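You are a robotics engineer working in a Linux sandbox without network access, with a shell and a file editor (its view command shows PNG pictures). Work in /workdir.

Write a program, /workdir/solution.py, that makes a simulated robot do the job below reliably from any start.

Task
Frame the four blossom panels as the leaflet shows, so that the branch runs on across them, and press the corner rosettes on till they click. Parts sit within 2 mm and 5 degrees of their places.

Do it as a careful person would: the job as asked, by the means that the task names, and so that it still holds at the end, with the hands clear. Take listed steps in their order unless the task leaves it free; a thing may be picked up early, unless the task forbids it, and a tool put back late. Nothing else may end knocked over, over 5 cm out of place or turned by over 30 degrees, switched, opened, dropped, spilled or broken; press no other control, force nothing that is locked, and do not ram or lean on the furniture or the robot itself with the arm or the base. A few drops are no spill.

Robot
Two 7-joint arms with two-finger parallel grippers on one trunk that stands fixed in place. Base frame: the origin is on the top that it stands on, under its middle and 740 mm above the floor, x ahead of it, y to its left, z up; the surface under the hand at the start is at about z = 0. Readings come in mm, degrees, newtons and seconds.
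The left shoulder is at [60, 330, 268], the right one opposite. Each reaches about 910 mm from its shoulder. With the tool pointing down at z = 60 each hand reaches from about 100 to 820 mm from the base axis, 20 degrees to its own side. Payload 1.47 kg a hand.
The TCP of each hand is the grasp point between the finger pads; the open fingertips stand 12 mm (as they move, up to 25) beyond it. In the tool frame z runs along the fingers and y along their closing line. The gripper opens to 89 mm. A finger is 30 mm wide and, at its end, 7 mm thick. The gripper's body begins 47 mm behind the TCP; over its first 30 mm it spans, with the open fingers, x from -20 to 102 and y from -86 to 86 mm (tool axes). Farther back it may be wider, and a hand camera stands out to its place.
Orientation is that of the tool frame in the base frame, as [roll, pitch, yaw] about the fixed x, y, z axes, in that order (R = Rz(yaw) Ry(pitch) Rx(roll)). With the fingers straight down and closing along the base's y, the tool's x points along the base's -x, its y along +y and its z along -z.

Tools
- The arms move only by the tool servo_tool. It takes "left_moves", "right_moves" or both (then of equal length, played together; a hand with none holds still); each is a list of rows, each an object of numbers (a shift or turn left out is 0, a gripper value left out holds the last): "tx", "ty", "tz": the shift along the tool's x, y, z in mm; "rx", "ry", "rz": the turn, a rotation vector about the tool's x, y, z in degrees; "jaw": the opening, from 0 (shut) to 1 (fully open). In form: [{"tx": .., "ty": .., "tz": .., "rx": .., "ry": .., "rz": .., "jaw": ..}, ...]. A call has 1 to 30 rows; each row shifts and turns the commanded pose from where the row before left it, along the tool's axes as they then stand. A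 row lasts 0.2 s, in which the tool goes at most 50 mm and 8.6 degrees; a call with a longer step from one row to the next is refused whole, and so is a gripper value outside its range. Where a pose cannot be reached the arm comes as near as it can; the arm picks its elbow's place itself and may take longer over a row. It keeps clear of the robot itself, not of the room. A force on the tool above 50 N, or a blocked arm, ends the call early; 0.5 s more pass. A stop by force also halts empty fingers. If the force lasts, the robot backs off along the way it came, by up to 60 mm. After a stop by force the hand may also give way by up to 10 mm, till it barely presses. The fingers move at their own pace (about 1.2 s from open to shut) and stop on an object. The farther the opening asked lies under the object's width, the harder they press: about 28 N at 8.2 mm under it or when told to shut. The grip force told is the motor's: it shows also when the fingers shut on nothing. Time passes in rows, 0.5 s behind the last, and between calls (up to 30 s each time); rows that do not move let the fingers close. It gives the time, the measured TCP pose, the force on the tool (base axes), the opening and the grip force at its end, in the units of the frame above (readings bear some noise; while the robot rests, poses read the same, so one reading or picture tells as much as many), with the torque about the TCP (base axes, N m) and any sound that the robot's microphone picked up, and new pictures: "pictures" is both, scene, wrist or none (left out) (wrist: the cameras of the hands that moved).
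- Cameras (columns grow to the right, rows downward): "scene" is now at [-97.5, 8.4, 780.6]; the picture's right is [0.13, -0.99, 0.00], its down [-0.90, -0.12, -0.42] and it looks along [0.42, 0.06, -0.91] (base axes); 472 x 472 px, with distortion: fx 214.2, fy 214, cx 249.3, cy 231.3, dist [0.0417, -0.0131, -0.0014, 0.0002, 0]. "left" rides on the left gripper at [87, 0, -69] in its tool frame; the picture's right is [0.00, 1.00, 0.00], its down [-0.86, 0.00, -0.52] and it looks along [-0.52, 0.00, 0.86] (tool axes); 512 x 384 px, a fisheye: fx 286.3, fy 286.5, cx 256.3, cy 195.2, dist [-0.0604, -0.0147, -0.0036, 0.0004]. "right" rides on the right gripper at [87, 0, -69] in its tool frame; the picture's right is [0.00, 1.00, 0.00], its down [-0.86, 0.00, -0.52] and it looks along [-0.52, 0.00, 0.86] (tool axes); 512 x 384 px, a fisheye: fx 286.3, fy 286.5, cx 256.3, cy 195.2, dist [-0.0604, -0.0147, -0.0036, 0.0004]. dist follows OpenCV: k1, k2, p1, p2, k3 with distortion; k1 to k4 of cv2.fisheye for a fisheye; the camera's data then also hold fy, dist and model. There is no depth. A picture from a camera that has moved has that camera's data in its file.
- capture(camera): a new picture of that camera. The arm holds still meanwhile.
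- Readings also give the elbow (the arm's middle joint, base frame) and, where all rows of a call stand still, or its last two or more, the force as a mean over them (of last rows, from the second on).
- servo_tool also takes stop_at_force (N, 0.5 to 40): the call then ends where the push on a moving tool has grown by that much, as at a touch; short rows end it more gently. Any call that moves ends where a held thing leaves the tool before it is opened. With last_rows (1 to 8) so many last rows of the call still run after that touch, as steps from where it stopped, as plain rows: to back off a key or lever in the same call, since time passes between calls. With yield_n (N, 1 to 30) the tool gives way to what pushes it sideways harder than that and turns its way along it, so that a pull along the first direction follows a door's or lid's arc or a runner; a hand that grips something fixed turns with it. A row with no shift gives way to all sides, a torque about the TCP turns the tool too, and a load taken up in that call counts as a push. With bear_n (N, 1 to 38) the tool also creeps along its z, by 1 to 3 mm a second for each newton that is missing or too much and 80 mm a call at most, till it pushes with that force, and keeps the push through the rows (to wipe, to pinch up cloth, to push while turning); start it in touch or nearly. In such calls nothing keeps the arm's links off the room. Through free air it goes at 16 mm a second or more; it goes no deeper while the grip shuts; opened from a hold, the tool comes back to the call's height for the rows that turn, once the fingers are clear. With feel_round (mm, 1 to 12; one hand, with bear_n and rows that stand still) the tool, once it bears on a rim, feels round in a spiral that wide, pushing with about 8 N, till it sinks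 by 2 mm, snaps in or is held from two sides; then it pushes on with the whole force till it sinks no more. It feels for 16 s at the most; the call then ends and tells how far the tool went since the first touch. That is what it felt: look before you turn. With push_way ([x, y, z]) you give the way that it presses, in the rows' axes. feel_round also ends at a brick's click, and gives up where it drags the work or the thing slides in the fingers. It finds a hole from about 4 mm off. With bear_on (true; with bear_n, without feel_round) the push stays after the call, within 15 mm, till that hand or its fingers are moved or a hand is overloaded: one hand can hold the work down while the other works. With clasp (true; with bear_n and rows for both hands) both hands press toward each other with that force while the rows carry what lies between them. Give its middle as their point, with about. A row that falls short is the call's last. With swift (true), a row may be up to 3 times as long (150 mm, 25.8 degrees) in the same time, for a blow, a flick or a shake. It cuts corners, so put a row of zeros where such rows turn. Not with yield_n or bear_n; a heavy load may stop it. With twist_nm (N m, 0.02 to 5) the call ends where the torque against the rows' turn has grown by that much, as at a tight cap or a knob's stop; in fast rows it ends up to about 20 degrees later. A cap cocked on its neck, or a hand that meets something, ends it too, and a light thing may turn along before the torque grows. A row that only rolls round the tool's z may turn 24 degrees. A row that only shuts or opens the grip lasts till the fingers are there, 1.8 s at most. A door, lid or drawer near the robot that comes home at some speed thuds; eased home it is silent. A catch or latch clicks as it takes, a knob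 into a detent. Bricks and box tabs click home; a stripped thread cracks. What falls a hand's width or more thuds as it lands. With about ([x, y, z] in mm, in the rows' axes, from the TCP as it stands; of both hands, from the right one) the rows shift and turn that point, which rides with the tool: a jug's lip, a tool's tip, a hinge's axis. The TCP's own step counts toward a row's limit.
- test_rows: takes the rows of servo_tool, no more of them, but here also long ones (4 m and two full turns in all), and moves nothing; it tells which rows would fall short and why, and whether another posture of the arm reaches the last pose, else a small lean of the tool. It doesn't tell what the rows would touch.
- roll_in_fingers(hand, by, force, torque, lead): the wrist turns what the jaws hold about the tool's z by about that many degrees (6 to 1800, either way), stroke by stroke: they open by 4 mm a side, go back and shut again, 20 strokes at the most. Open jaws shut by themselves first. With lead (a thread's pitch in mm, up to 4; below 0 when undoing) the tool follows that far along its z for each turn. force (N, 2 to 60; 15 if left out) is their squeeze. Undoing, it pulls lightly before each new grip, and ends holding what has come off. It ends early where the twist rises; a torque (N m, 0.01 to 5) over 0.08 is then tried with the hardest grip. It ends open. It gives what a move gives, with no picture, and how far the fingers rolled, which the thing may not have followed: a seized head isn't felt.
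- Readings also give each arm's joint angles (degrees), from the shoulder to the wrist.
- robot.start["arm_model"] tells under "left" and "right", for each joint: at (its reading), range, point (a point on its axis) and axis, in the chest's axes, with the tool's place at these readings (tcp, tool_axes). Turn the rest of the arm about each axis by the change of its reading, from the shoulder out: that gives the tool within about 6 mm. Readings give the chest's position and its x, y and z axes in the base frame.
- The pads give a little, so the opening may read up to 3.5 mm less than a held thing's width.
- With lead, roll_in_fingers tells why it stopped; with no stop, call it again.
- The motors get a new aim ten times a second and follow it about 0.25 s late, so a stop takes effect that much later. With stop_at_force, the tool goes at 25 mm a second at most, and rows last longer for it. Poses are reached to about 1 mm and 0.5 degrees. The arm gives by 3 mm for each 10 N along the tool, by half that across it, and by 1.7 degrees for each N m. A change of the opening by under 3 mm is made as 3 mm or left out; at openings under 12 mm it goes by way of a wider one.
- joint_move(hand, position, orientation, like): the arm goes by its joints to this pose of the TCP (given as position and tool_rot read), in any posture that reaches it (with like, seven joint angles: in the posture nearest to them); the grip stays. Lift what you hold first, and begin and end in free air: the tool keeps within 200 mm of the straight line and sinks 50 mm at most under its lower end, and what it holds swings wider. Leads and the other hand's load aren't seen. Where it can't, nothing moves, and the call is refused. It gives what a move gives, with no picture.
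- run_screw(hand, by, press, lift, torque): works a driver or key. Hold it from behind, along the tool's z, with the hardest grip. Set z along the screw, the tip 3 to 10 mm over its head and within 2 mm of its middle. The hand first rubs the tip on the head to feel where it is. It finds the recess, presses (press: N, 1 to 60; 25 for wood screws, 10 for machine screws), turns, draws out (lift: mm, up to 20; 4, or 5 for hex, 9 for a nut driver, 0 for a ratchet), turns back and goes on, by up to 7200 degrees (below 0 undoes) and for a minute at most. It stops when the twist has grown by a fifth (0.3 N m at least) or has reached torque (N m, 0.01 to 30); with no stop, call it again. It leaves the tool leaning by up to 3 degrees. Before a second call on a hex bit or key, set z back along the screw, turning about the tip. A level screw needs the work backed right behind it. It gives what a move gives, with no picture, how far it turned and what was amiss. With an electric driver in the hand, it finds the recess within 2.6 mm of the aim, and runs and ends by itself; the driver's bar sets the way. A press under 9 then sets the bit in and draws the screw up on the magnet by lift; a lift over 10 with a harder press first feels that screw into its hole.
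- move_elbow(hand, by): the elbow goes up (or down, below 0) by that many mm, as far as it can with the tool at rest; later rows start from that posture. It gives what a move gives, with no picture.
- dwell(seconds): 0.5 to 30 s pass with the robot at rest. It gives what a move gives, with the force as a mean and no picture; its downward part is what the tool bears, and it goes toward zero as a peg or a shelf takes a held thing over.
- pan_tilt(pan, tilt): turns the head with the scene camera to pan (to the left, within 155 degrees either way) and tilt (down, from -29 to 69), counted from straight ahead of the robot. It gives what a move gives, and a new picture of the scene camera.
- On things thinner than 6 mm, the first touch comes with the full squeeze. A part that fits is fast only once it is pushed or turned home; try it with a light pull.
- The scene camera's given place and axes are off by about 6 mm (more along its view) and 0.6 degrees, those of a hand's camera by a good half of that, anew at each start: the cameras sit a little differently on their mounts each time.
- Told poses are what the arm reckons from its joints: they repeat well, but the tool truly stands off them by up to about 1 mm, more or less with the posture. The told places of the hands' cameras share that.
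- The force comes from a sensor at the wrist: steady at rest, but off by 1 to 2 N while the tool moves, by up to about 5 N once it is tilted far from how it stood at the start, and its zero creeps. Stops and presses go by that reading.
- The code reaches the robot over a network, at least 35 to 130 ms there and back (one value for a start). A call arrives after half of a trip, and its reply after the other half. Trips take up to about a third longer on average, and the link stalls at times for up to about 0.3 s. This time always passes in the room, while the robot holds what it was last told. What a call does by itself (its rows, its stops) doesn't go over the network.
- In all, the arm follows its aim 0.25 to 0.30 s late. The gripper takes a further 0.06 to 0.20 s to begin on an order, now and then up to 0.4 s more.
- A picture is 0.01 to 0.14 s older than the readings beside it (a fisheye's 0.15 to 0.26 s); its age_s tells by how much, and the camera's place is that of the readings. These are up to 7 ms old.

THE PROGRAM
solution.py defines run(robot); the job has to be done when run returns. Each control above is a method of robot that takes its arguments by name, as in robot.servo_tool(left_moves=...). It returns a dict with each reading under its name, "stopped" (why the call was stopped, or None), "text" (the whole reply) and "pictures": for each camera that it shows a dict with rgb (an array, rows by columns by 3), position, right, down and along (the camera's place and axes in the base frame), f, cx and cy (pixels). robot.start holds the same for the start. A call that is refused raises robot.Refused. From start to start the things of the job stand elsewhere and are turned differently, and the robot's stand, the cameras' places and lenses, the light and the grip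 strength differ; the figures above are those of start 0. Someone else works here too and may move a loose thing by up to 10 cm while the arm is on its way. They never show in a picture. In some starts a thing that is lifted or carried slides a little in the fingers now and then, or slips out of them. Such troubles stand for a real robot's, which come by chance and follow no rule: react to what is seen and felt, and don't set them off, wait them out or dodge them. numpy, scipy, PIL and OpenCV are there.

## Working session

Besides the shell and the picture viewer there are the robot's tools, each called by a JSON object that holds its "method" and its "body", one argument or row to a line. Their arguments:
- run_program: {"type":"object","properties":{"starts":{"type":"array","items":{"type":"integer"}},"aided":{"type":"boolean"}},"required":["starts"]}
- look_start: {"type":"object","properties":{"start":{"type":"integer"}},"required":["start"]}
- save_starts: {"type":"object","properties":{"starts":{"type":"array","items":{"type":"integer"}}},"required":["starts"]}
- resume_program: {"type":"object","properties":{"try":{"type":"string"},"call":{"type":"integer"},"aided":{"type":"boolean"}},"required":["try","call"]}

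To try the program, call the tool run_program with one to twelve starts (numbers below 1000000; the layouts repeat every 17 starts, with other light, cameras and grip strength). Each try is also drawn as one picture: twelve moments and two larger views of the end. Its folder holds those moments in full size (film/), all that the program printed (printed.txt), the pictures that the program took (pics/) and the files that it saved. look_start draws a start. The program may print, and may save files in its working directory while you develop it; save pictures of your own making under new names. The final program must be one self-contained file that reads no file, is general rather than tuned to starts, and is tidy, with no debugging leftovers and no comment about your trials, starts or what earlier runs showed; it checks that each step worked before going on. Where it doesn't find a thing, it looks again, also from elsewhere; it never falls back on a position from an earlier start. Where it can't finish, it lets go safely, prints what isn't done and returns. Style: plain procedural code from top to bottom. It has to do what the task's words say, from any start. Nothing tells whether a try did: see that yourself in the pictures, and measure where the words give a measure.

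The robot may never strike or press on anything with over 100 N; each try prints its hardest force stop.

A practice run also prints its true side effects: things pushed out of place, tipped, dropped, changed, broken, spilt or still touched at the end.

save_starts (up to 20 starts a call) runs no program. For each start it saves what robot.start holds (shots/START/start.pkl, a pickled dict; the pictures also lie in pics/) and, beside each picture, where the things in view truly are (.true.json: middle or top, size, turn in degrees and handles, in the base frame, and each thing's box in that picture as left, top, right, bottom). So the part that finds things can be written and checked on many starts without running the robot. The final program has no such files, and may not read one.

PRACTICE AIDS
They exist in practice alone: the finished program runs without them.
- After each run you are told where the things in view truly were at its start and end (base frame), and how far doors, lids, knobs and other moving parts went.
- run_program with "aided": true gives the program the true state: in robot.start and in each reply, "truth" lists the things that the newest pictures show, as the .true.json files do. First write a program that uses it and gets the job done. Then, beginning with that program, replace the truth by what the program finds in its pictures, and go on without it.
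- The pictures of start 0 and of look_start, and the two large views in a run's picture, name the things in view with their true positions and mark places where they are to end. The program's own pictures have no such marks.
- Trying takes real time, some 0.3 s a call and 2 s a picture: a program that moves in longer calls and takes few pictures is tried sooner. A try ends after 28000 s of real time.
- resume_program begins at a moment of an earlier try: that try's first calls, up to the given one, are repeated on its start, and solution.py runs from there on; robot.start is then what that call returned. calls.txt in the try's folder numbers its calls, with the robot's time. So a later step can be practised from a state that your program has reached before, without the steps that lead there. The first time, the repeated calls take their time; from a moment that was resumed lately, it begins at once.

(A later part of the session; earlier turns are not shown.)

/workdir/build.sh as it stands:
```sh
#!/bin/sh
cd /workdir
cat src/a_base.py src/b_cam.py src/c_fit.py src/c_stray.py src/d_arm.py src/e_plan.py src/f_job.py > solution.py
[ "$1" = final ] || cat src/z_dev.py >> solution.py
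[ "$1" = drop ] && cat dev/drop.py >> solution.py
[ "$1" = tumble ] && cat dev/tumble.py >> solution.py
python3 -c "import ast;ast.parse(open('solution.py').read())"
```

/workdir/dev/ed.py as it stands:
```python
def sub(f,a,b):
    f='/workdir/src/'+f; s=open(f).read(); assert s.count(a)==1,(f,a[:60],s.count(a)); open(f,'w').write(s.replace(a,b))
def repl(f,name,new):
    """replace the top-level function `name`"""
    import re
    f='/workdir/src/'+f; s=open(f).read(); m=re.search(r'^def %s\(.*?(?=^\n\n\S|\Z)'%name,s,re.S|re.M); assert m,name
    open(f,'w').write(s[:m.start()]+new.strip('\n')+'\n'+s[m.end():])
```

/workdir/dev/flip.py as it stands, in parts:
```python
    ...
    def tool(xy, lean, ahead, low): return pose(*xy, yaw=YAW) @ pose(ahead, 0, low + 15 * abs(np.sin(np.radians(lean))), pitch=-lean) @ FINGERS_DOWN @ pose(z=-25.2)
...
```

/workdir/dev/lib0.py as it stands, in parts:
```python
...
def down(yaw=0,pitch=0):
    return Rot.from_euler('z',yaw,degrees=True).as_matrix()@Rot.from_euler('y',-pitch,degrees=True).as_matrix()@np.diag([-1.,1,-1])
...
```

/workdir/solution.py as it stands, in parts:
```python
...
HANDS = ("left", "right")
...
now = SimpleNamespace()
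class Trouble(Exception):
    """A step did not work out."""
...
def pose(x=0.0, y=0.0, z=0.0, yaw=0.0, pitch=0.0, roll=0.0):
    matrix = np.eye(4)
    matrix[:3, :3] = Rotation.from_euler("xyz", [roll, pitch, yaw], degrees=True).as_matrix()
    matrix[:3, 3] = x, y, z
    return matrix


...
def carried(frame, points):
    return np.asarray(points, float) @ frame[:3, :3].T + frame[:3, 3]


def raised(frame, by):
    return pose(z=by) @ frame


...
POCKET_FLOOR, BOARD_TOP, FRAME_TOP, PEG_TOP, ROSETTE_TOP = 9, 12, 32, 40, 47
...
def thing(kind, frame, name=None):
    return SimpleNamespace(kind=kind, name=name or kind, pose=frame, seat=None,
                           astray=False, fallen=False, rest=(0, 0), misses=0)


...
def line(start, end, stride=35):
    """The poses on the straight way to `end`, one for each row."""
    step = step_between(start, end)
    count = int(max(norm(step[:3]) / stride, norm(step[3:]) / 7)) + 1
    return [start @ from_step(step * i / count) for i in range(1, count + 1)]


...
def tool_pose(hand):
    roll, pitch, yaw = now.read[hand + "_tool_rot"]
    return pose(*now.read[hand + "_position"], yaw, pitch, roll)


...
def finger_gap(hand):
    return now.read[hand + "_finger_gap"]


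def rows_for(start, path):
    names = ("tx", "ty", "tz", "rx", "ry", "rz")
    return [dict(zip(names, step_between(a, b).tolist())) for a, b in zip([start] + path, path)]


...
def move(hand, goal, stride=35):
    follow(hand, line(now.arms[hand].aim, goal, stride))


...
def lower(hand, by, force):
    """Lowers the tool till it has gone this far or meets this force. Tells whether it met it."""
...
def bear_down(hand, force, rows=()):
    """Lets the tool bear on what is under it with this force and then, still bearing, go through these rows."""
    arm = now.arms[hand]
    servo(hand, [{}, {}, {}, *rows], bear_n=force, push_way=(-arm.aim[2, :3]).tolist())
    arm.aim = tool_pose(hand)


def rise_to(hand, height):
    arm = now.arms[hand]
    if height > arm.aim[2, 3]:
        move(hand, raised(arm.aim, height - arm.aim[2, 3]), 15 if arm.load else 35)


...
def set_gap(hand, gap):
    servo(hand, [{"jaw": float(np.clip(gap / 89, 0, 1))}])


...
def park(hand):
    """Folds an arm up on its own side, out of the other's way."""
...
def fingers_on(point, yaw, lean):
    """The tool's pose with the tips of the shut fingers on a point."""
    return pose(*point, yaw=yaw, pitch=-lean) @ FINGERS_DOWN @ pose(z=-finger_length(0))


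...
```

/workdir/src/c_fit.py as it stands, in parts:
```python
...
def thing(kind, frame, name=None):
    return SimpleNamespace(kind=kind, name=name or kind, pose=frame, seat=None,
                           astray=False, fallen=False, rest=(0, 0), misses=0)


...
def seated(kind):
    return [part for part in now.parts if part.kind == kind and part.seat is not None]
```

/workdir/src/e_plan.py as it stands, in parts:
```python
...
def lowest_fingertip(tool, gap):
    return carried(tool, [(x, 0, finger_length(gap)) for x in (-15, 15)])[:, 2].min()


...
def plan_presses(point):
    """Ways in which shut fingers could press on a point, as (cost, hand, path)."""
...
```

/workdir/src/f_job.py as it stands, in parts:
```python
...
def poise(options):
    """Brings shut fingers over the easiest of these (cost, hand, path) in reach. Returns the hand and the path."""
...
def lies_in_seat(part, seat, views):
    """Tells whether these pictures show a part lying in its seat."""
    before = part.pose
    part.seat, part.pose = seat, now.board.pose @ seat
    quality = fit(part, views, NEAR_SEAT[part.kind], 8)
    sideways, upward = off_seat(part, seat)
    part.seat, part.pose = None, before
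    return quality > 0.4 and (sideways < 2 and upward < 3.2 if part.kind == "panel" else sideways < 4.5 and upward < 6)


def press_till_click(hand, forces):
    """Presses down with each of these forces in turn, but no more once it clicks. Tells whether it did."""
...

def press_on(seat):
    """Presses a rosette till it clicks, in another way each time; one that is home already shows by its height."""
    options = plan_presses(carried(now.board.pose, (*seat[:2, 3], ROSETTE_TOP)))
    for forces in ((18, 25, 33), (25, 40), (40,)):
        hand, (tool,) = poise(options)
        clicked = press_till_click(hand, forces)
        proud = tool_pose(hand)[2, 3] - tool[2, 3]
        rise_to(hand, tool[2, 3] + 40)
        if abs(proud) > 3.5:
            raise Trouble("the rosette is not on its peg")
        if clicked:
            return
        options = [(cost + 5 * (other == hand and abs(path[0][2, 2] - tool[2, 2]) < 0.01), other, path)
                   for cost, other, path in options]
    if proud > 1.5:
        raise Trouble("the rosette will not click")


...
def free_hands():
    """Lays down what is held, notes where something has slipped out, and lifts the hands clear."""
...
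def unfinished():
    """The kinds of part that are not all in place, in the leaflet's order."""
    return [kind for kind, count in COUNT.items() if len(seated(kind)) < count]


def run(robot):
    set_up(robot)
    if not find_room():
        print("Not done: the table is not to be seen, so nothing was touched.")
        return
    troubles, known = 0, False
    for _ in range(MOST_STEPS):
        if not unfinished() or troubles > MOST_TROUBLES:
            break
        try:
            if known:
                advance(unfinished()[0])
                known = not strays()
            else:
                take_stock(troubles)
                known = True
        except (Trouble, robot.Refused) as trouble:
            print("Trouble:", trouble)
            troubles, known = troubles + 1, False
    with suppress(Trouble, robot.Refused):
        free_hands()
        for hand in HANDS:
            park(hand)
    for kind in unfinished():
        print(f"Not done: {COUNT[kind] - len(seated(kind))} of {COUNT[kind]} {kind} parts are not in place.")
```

```bash
cd /workdir && grep -n "def lowest_fingertip" -A8 src/e_plan.py && export PYTHONPATH=dev:$PYTHONPATH OMP_NUM_THREADS=1 && python3 - <<'EOF'
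from ed import *
repl('f_job.py','press_on','''def press_on(seat):
    """Presses a rosette till it clicks, in another way each time. Tells whether it did."""
    options = plan_presses(carried(now.board.pose, (*seat[:2, 3], ROSETTE_TOP)))
    for forces in ((18, 25, 33), (25, 40), (40,)):
        hand, (tool,) = poise(options)
        clicked = press_till_click(hand, forces)
        proud = tool_pose(hand)[2, 3] - tool[2, 3]
        rise_to(hand, tool[2, 3] + 40)
        if abs(proud) > 3.5:
            raise Trouble("the rosette is not on its peg")
        if clicked:
            return True
        options = [(cost + 5 * (other == hand and abs(path[0][2, 2] - tool[2, 2]) < 0.01), other, path)
                   for cost, other, path in options]
    return False
''')
repl('f_job.py','finish','''def bed_down(seat):
    """Feels whether a moulding is right down. One that hangs on a corner lap is stroked to and fro, then outward."""
    over_top = now.board.pose @ raised(seat, 28)
    hand, (tool,) = poise(plan_presses(over_top[:3, 3]))
    arm, outward = now.arms[hand], np.sign(seat[:2, 1] @ seat[:2, 3])
    lower(hand, 24, 6)
    for stroke in ((14, 0, 0), (-26, 0, 0), (12, 0, 0), (0, 9 * outward, 0)):
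        if lowest_fingertip(tool_pose(hand), 0) > FRAME_TOP + 2.5:
            bear_down(hand, 10, rows_for(arm.aim, line(arm.aim, pose(*over_top[:3, :3] @ stroke) @ arm.aim, 1.5)))
    proud = lowest_fingertip(tool_pose(hand), 0) - FRAME_TOP
    rise_to(hand, tool[2, 3] + 40)
    arm.aim = tool_pose(hand)
    if proud > 2.5:
        raise Trouble("the moulding is not right down")


def finish(part, seat, views):
    """Makes sure that a part which has been let go is home in this seat."""
    if part.kind == "rosette":
        part.clicked = press_on(seat)
    elif not lies_in_seat(part, seat, views):
        raise Trouble(f"the {part.kind} does not lie in its seat")
    elif part.kind != "panel":
        bed_down(seat)
    part.seat, part.pose, part.astray = seat, now.board.pose @ seat, False
''')
sub('f_job.py','else sideways < 4.5 and upward < 6)','else sideways < 4.5 and upward < 13)')
sub('c_fit.py','astray=False, fallen=False, rest=(0, 0), misses=0)','astray=False, fallen=False, clicked=False, rest=(0, 0), misses=0)')
sub('f_job.py','''    with suppress(Trouble, robot.Refused):
        free_hands()
        for hand in HANDS:
            park(hand)
''','''    with suppress(Trouble, robot.Refused):
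        free_hands()
        for rosette in seated("rosette"):
            rosette.clicked = rosette.clicked or press_on(rosette.seat)
    with suppress(Trouble, robot.Refused):
        for hand in HANDS:
            rise_to(hand, 100)
        for hand in HANDS:
            park(hand)
''')
sub('f_job.py','''parts are not in place.")
''','''parts are not in place.")
    if not all(rosette.clicked for rosette in seated("rosette")):
        print("Not done: a rosette sits on its peg but has not clicked.")
''')
EOF
./build.sh final; awk 'length>120' solution.py; tail -36 solution.py; cat src/z_dev.py; cat dev/all.sh; grep -n "snap\|def servo_tool" -A3 dev/*.py | head -60
```

```text
73:def lowest_fingertip(tool, gap):
74-    return carried(tool, [(x, 0, finger_length(gap)) for x in (-15, 15)])[:, 2].min()
75-
76-
77-def body_height(tool, gap):
78-    """How high the lowest point of the gripper's body is."""
79-    balls = hand_balls(gap)
80-    body = balls_at(tool, balls[balls[:, 2] < -40])
81-    return (body[:, 2] - body[:, 3]).min()
    """The kinds of part that are not all in place, in the leaflet's order."""
    return [kind for kind, count in COUNT.items() if len(seated(kind)) < count]


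def run(robot):
    set_up(robot)
    if not find_room():
        print("Not done: the table is not to be seen, so nothing was touched.")
        return
    troubles, known = 0, False
    for _ in range(MOST_STEPS):
        if not unfinished() or troubles > MOST_TROUBLES:
            break
        try:
            if known:
                advance(unfinished()[0])
                known = not strays()
            else:
                take_stock(troubles)
                known = True
        except (Trouble, robot.Refused) as trouble:
            print("Trouble:", trouble)
            troubles, known = troubles + 1, False
    with suppress(Trouble, robot.Refused):
        free_hands()
        for rosette in seated("rosette"):
            rosette.clicked = rosette.clicked or press_on(rosette.seat)
    with suppress(Trouble, robot.Refused):
        for hand in HANDS:
            rise_to(hand, 100)
        for hand in HANDS:
            park(hand)
    for kind in unfinished():
        print(f"Not done: {COUNT[kind] - len(seated(kind))} of {COUNT[kind]} {kind} parts are not in place.")
    if not all(rosette.clicked for rosette in seated("rosette")):
        print("Not done: a rosette sits on its peg but has not clicked.")


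# ======================= development logging (not part of the final program)
import pickle, time, traceback, copy
_V, _LOG = [], []
def _say(*a):
    _LOG.append('%5.0f v%d ' % (now.read['clock'], len(_V) - 1) + ' '.join(str(x) for x in a))
def _r(x, n=1): return np.round(np.asarray(x, float), n).tolist()
def _wrap(name, after):
    f = globals()[name]
    def g(*a, **k):
        out = f(*a, **k); after(out, *a, **k); return out
    globals()[name] = g
def _state():
    return dict(board=now.board and now.board.pose.copy(), parts=[copy.copy(p) for p in now.parts], tall=now.tall, mounts={h: a.mount for h, a in now.arms.items()},
                grips={h: (a.grip, a.load and [p is a.load for p in now.parts].index(True)) for h, a in now.arms.items()})
_wrap('look', lambda v, h: _V.append(dict(hand=h, lens=v.lens, tool=v.tool, gap=v.gap, state=_state(), clock=now.read['clock'], read={k: x for k, x in now.read.items() if k != 'pictures'})))
_fit = fit
def fit(item, views, spread, reach=8, axes=None):
    p = item.pose; q = _fit(item, views, spread, reach, axes)
    if len(views) == 1: _say('   fit', item.name, 'q%.2f' % q, _r(step_between(p, item.pose)))
    return q
_wrap('calibrate', lambda o, v: _say('mounts', len(v), [_r(step_between(CAMERA_MOUNT, now.arms[h].mount), 2) for h in HANDS]))
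_wrap('find_parts', lambda o, v: _say('parts', [(p.name, *_r(p.pose[:3, 3], 0), round(yaw_of(p.pose))) for p in now.parts if p.seat is None]))
_wrap('plan_for', lambda p, part: _say('PLAN', part.name, _r(part.pose[:2, 3], 0), p and ('relay' if p.seat is None else 'direct', _r(p.cost), p.hand, 'gap', p.gap, 'shift', _r(norm(p.grasp[:2, 3]), 0), 'pick', _r(to_polar(p.hand, part.pose @ p.grasp)[:5], 0), 'put', _r(to_polar(p.hand, p.target @ p.grasp)[:5], 0))))
_wrap('off_seat', lambda o, part, seat: _say('  off_seat', part.name, _r(o), _r(step_between(now.board.pose @ seat, part.pose))))
_wrap('line_up', lambda o, h, goal: _say('  line_up', _r(step_between(goal, tool_pose(h) @ now.arms[h].grip), 2)))
_wrap('lower', lambda o, h, by, force: _say('  lower', _r(by), o, now.read[h + '_position'], 'F', now.read[h + '_ft_force'], now.read.get('heard', '')))
_wrap('poise', lambda o, *a: _say('  poise', o[0], _r(to_polar(o[0], o[1][0])), _r((o[1][-1] - o[1][0])[:2, 3])))
_wrap('back_out', lambda o, h: _say('BACKOUT', h, now.read[h + '_position']))
_wrap('fit_part', lambda o, part, *a: _say('DONE', part.name))
_wrap('locate', lambda o, p, pl, v, s, l: _say('LOCATE', p.name, _r(o, 2), p.rest, _r(p.pose[:3, 3]), _r(Rotation.from_matrix(p.pose[:3, :3]).as_euler('xyz', degrees=True)), len(v)))
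_wrap('feel', lambda o, h, path, f: f == 15 and _say('  rock', o, now.read[h + '_position'], 'F', now.read[h + '_ft_force']))
_wrap('stray_gold', lambda o, *a: _say('GOLD', o is not None and _r(o[:2, 3])))
_wrap('plan_for', lambda p, part: part.astray and _say('STRAY PLAN', part.name, p and (_r(p.cost), p.hand, 'gap', p.gap, 'grasp', _r(p.grasp[:3, 3], 0), 'pick', _r(to_polar(p.hand, part.pose @ p.grasp), 0), 'put', _r(to_polar(p.hand, p.target @ p.grasp), 0))))
MOST_TROUBLES = 9

_wrap('servo', lambda o, h, rows, **k: (now.read['stopped'] and 'as was asked' not in now.read['stopped'] or now.read.get('heard')) and _say('  !!', h, now.read['stopped'], now.read.get('heard'), now.read[h + '_position'], len(rows)))
_wrap('set_gap', lambda o, h, g: g == 0 and now.read[h + '_finger_gap'] > 5 and _say('  grip', h))
_wrap('travel', lambda o, h, g: o or _say('  no travel', h, _r(to_polar(h, g), 0)))
_re = straighten
def straighten(h):
    q = joint_angles(h); _re(h)
    if abs(q[2]) > 20: _say('  elbow', h, *q.round().astype(int), '->', *joint_angles(h).round().astype(int), _r(step_between(now.arms[h].aim, tool_pose(h))), now.read['stopped'] or '')
_T = Trouble.__init__
def _ti(self, *a): _T(self, *a); _say('TROUBLE', *a)
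Trouble.__init__ = _ti
_run = run
class _Spy:
    def __init__(s, r): s._r = r
    def __getattr__(s, n): return getattr(s._r, n)
    def test_rows(s, **k):
        o = s._r.test_rows(**k)
        if 'fall short' in o['text']: _say('  TEST', list(k), len(list(k.values())[0]), o['text'][:420].replace('\n', ' '))
        return o
def run(robot):
    robot = _Spy(robot)
    t = time.process_time()
    try: _run(robot)
    except Exception: _say(traceback.format_exc()); print(traceback.format_exc()[-700:])
    _say('END cpu %.0f' % (time.process_time() - t), {k: len(seated(k)) for k in COUNT}); print(_LOG[-1])
    open('log.txt', 'w').write('\n'.join(_LOG) + '\n')
    pickle.dump(dict(start=robot.start, views=_V), open('views.pkl', 'wb'))
(python3 dev/sim.py 0 1 2 3 4 5 6 7 8 > /tmp/a.txt 2>&1 &  python3 dev/sim.py 9 10 11 12 13 14 15 16 > /tmp/b.txt 2>&1; wait); cat /tmp/a.txt /tmp/b.txt
dev/lib0.py:34:def snap(h,tag=''):
dev/lib0.py-35-    r=S['robot'].capture(camera=h)
dev/lib0.py-36-    p=dict(r['pictures'][h]); p['tag']=tag; p['cam']=h; p['truth']=r.get('truth'); p['r']={k:v for k,v in S['r'].items() if k!='pictures'}
dev/lib0.py-37-    PICS.append(p); pickle.dump(PICS,open('pics.pkl','wb'))
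--
dev/prev.py:1289:        if "snap" in heard:
dev/prev.py-1290-            return
dev/prev.py-1291-
dev/prev.py-1292-
--
dev/sim.py:9:        r=dict(stopped=None,text='',clock=s.t,heard='snap'); r['chest position']=s.start['chest position']
dev/sim.py-10-        for h in HANDS:
dev/sim.py-11-            T=s.aim.get(h,now.arms[h].aim); r[h+'_position']=T[:3,3].copy(); r[h+'_tool_rot']=Rotation.from_matrix(T[:3,:3]).as_euler('xyz',degrees=True)
dev/sim.py-12-            r[h+'_joint angles']=s.q[h]; r[h+'_finger_gap']=s.gap[h]; r[h+'_ft_force']=[0,0,0]
--
dev/sim.py:14:    def servo_tool(s,**k):
dev/sim.py-15-        h=[h for h in HANDS if h+'_moves' in k][0]; T=s.aim.get(h,now.arms[h].aim)
dev/sim.py-16-        for r in k[h+'_moves']:
dev/sim.py-17-            T=T@from_step(np.array([r.get(n,0.) for n in ('tx','ty','tz','rx','ry','rz')])); s.t+=.2
```

```bash
cd /workdir && export PYTHONPATH=dev:$PYTHONPATH OMP_NUM_THREADS=1 && python3 - <<'EOF'
from ed import *
sub('f_job.py','''    with suppress(Trouble, robot.Refused):
        free_hands()
        for rosette in seated("rosette"):
            rosette.clicked = rosette.clicked or press_on(rosette.seat)
    with suppress(Trouble, robot.Refused):
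        for hand in HANDS:
            rise_to(hand, 100)
        for hand in HANDS:
            park(hand)
''','''    if not unfinished():
        press_again()
    with suppress(Trouble, robot.Refused):
        free_hands()
        for hand in HANDS:
            park(hand)
''')
sub('f_job.py','''def run(robot):
''','''def press_again():
    """Presses once more those rosettes that have not clicked, now that all the others hold the frame down."""
    for rosette in seated("rosette"):
        with suppress(Trouble, now.robot.Refused):
            rosette.clicked = rosette.clicked or press_on(rosette.seat)


def run(robot):
''')
EOF
cat dev/sim.py; ./build.sh; timeout 560 sh dev/all.sh | grep -E "cpu|Error|REDO"
```

```text
"""kinematic stand-in for planner tests: no vision, no contact"""
from off import *
import copy
def jit(s): return pickle.load(open(f'/workdir/shots/{s%17}/start.pkl','rb'))
class Fake:
    Refused=RuntimeError
    def __init__(s,st): s.start=st; s.q={h:np.array(st[h+'_joint angles'],float) for h in HANDS}; s.gap={h:89. for h in HANDS}; s.t=0; s.aim={}; s.bad=0
    def reply(s):
        r=dict(stopped=None,text='',clock=s.t,heard='snap'); r['chest position']=s.start['chest position']
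        for h in HANDS:
            T=s.aim.get(h,now.arms[h].aim); r[h+'_position']=T[:3,3].copy(); r[h+'_tool_rot']=Rotation.from_matrix(T[:3,:3]).as_euler('xyz',degrees=True)
            r[h+'_joint angles']=s.q[h]; r[h+'_finger_gap']=s.gap[h]; r[h+'_ft_force']=[0,0,0]
        return r
    def servo_tool(s,**k):
        h=[h for h in HANDS if h+'_moves' in k][0]; T=s.aim.get(h,now.arms[h].aim)
        for r in k[h+'_moves']:
            T=T@from_step(np.array([r.get(n,0.) for n in ('tx','ty','tz','rx','ry','rz')])); s.t+=.2
            tr=joints_along(h,s.q[h],[T])
            if tr is None: s.bad+=1; LOG.append(("bad",h,s.q[h].round(),0,to_polar(h,T).round(),[0],"bad")) if s.bad==1 else 0
            else: s.q[h]=tr[0]
            if now.arms[h].load is not None and now.arms[h].grip is not None: s.top=max(getattr(s,'top',0),(T@now.arms[h].grip)[2,3]); s.high=getattr(s,'high',0)+((T@now.arms[h].grip)[2,3]>75)
            if 'jaw' in r: s.gap[h]=r['jaw']*89 if r['jaw']>0 or not s.closing else s.closing
        s.aim[h]=T; s.t+=.5
        return s.reply()
    def test_rows(s,**k): return dict(text='ok')
    def joint_move(s,hand,position,orientation,like):
        s.q[hand]=np.array(like); return s.reply()
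    def move_elbow(s,hand,by):
        T=s.aim.get(hand,now.arms[hand].aim); q=s.q[hand]
        for i in range(120):
            tool,pts,ax=arm_at(hand,q); J=np.c_[np.cross(ax,tool[:3,3]-pts)/300,ax]; n=np.linalg.svd(J.T)[2][-1]
            rise=np.cross(ax[:3],pts[3]-pts[:3])[:,2]@n[:3]
            if abs(rise)<3: break
            tr=joints_along(hand,q+n*np.clip(rise/4,-3,3),[T])
            if tr is None: break
            q=tr[0]
        s.q[hand]=q
        return s.reply()
def setup(s,rng=None):
    st=jit(s); R=Fake(st); R.closing=0; set_up(R); find_room()
    things=[]
    for t in truth(s):
        n,c,yaw=true_pose(t)
        kind='panel' if n in BLOSSOMS else n
        things.append(thing(kind,pose(c[0],c[1],0,yaw),n))
    now.board=[t for t in things if t.kind=='board'][0]
    if now.board.pose[:3,1]@now.table[:3,1]<0: now.board.pose=now.board.pose@pose(yaw=180)
    now.leaflet=leaflet_solid([t for t in things if t.kind=='leaflet'][0].pose); now.tall=np.vstack([now.tall,now.leaflet])
    now.parts=[t for t in things if t.kind in COUNT]
    return R
LOG=[]
def patch():
    S.look=lambda h: SimpleNamespace(hand=h,tool=tool_pose(h),gap=finger_gap(h))
    S.fit=lambda *a,**k: 1.0
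    S.fit_loose=lambda *a,**k: 1.0; S.visible_edges=lambda *a:(np.ones(30),)
    S.name_panel=lambda *a: 1.0
    S.find_board=S.find_parts=S.calibrate=lambda *a: None
    tk=S.take
    def take(part,plan):
        now.robot.closing=SIZE[part.kind][1]
        a,b=to_polar(plan.hand,part.pose@plan.grasp),to_polar(plan.hand,plan.target@plan.grasp)
        LOG.append((part.name,part.pose[:2,3].round(),plan.hand,plan.gap,a[:5].round(),b[:5].round(),'relay' if plan.target[2,3]<5 else ''))
        if len(LOG)>30: raise KeyError('loop')
        r=tk(part,plan); now.robot.closing=0
        if not r: LOG[-1]=LOG[-1][:-1]+(LOG[-1][-1]+" REDO "+str(joint_angles(plan.hand).round()),)
        return r
    S.take=take
    lw=S.lower; S.lower=lambda h,by,f: lw(h,12 if by==43 else by,f)
    S.off_seat=lambda *a:(0,0)
if __name__=='__main__':
    patch()
    for s in map(int,sys.argv[1:]):
        R=setup(s); LOG.clear(); t=time.time(); msg=''
        try:
            for h in HANDS: rise_to(h,330)
            nv=len(survey(0)),len(close_views(now.board.pose,0))
            for kind,count in COUNT.items():
                while len(seated(kind))<count: advance(kind)
        except (Trouble,KeyError) as e: msg='FAIL %r'%e
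        print(s,nv,'cpu %.0f sim %.0f bad %d'%(time.time()-t,R.t,R.bad),'top %.0f high rows %d'%(R.top,R.high),msg)
        for l in LOG[:8 if 'loop' in msg else 30] + (LOG[-2:] if 'loop' in msg else []):
            if l[-1] or abs(l[4][4])>5 or max(l[4][0],l[5][0])>640: print('    ',*l)
0 (10, 6) cpu 5 sim 485 bad 0 top 58 high rows 0 
1 (10, 6) cpu 4 sim 477 bad 0 top 58 high rows 0 
2 (10, 6) cpu 11 sim 487 bad 0 top 58 high rows 0 
3 (10, 6) cpu 4 sim 485 bad 0 top 58 high rows 0 
4 (10, 6) cpu 10 sim 519 bad 0 top 58 high rows 0 
5 (10, 6) cpu 11 sim 518 bad 0 top 58 high rows 0 
6 (10, 6) cpu 4 sim 498 bad 0 top 58 high rows 0 
7 (10, 6) cpu 5 sim 505 bad 0 top 58 high rows 0 
8 (10, 6) cpu 5 sim 526 bad 0 top 58 high rows 0 
9 (9, 6) cpu 4 sim 494 bad 0 top 164 high rows 51 
10 (7, 6) cpu 9 sim 459 bad 0 top 58 high rows 0 
11 (10, 6) cpu 7 sim 528 bad 0 top 58 high rows 0 
12 (10, 6) cpu 4 sim 469 bad 0 top 58 high rows 0 
13 (10, 6) cpu 4 sim 473 bad 0 top 58 high rows 0 
14 (7, 6) cpu 7 sim 477 bad 0 top 58 high rows 0 
15 (10, 6) cpu 4 sim 462 bad 0 top 58 high rows 0 
16 (10, 6) cpu 7 sim 567 bad 0 top 58 high rows 0 
     red [ 616. -153.] left 61 [684. -44.  34.  33. -30.] [601. -50.  34. -40. -30.] relay REDO [ 47.  37.  -2.  96. -38.  26.  66.]
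```

```bash
cd /workdir && ./build.sh final && cp solution.py /tmp/final_d.py && cat > dev/press7.py <<'EOF'


def plan_presses(point):
    return fingers_on(point, 94.6, 0)


def poise(tool):
    move("right", raised(tool, 40))
    move("right", raised(tool, 12))
    return "right", (tool,)


def run(robot):
    now.robot, now.read = robot, robot.start
    hand = "right"
    now.arms = {hand: SimpleNamespace(aim=tool_pose(hand), load=None, parked=False)}
    first = tool_pose(hand)
    def say(what):
        F, gap, at, heard = now.read[hand + "_ft_force"], finger_gap(hand), now.read[hand + "_position"], now.read.get("heard")
        r = robot.capture(camera=hand)
        print(what, heard, F, at, [(t["centre"], t["tilt"], t["foot_top_z"]) for t in r.get("truth", []) if ("short" in t["name"] and t["centre"][0] < 300) or "board" in t["name"]])
    rise_to(hand, first[2, 3] + 40)
    move(hand, pose(20, -80, 0) @ now.arms[hand].aim)
    lower(hand, 75, 5)
    set_gap(hand, 40)
    rise_to(hand, 120)
    set_gap(hand, 0)
    now.board = thing("board", pose(364.5, 199, 0, 4.6))
    global bear_down
    bd = bear_down
    def bear_down(*a):
        bd(*a); say("stroke")
    bed_down(pose(-134, 0, 12, 90)); say("done")
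    bed_down(pose(-134, 0, 12, -90)); say("again")
EOF
cat /tmp/final_d.py dev/press7.py > solution.py
```

```text
(no output)
```

{"method": "resume_program", "body": {
  "try": "073_start260",
  "call": 973,
  "aided": true
}}

```text
start 260: the program ran to its end; ended at 1572 s after 20 calls; force stops 0; side effects: none; picture: runs/079_start260/film.png
truly, at the start (base frame, mm): frame back board middle [365.0, 200.0, 20.0], turned -175.0 degrees; white blossom panel middle [615.0, -208.0, 9.0], turned 96.0 degrees; pink blossom panel middle [285.0, -39.0, 9.0], turned -160.0 degrees; red blossom panel middle [534.0, -98.0, 9.0], turned 94.0 degrees; blue blossom panel middle [487.0, -381.0, 9.0], turned 95.0 degrees; long gilt moulding middle [406.0, 528.0, 10.0], turned -6.0 degrees; short gilt moulding middle [366.0, 425.0, 10.0], turned -2.0 degrees; long gilt moulding middle [356.0, 360.0, 10.0], turned -2.0 degrees; short gilt moulding middle [397.0, 469.0, 10.0], turned 0.0 degrees; corner rosette middle [203.0, -300.0, 8.0], turned 91.0 degrees; corner rosette middle [340.0, -227.0, 8.0], turned 11.0 degrees; corner rosette middle [207.0, -119.0, 8.0], turned 35.0 degrees; corner rosette middle [229.0, -186.0, 8.0], turned 45.0 degrees; leaflet middle [666.0, 169.0, 133.0], turned -90.0 degrees
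truly, at the end (base frame, mm): frame back board middle [364.0, 199.0, 20.0], turned -175.0 degrees; white blossom panel middle [457.0, 207.0, 18.0], turned -175.0 degrees; pink blossom panel middle [395.0, 202.0, 18.0], turned -175.0 degrees; red blossom panel middle [334.0, 196.0, 18.0], turned -175.0 degrees; blue blossom panel middle [272.0, 193.0, 18.0], turned -175.0 degrees; long gilt moulding middle [358.0, 286.0, 22.0], turned 5.0 degrees; short gilt moulding middle [498.0, 210.0, 22.0], turned -85.0 degrees; long gilt moulding middle [372.0, 111.0, 22.0], turned 5.0 degrees; short gilt moulding middle [231.0, 188.0, 22.0], turned -85.0 degrees; corner rosette middle [491.0, 298.0, 40.0], turned 93.0 degrees; leaflet middle [666.0, 169.0, 133.0], turned -90.0 degrees
stroke None [0.3, -6.0, 9.5] [231.7, 201.9, 63.1] [([364.0, 199.0, 20.0], 0, [0.0, 40.0]), ([231.0, 188.0, 27.0], 3, [12.0, 43.0])]
stroke None [-0.3, 6.0, 10.5] [231.5, 183.6, 56.2] [([364.0, 199.0, 20.0], 0, [0.0, 40.0]), ([231.0, 187.0, 22.0], 0, [12.0, 32.0])]
done None [0.2, 0.0, 0.7] [231.3, 178.8, 98.3] [([364.0, 199.0, 20.0], 0, [0.0, 40.0]), ([231.0, 187.0, 22.0], 0, [12.0, 32.0])]
again None [0.3, -0.1, 0.3] [230.9, 189.5, 104.3] [([364.0, 199.0, 20.0], 0, [0.0, 40.0]), ([231.0, 188.0, 22.0], 0, [12.0, 32.0])]
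```

```bash
cd /workdir && ./build.sh final && cmp solution.py /tmp/final_d.py && awk 'length>120' solution.py | wc -l && cat dev/endchk.py
```

```text
0
import numpy as np,sys
def check(name,txt):
    v=np.array([[float(x) for x in r.split()] for r in txt.split(';')]); b,parts=v[0],v[1:]
    best=None
    for dy in np.linspace(-.5,.5,11):
        yaw=parts[0,3] if abs((parts[0,3]-b[3]+90)%180-90)>3 else b[3]+180*round((parts[0,3]-b[3])/180)
        a=np.radians(yaw+dy); R=np.array([[np.cos(a),np.sin(a)],[-np.sin(a),np.cos(a)]]); L=(parts[:,:2]-b[:2])@R.T
        nom=[(-93,0),(-31,0),(31,.5),(93,-2.5)]+[(0,88*np.sign(l[1])) if abs(l[0])<50 else (134*np.sign(l[0]),0) for l in L[4:8]]+[(134*np.sign(l[0]),88*np.sign(l[1])) for l in L[8:]]
        e=np.linalg.norm(L-nom,axis=1)
        if best is None or (e**2).sum()<(best**2).sum(): best=e
    turn=max(abs((parts[:4,3]-yaw+180)%360-180).max(),abs((parts[4:8,3]-yaw+45)%90-45).max())
    print(name,'worst mm %.1f'%best.max(),'worst turn',turn,'heights ok',(parts[:,2]==[18]*4+[22]*4+[40]*4).all())
for l in sys.stdin:
    if l.strip(): check(*l.split(':'))
```

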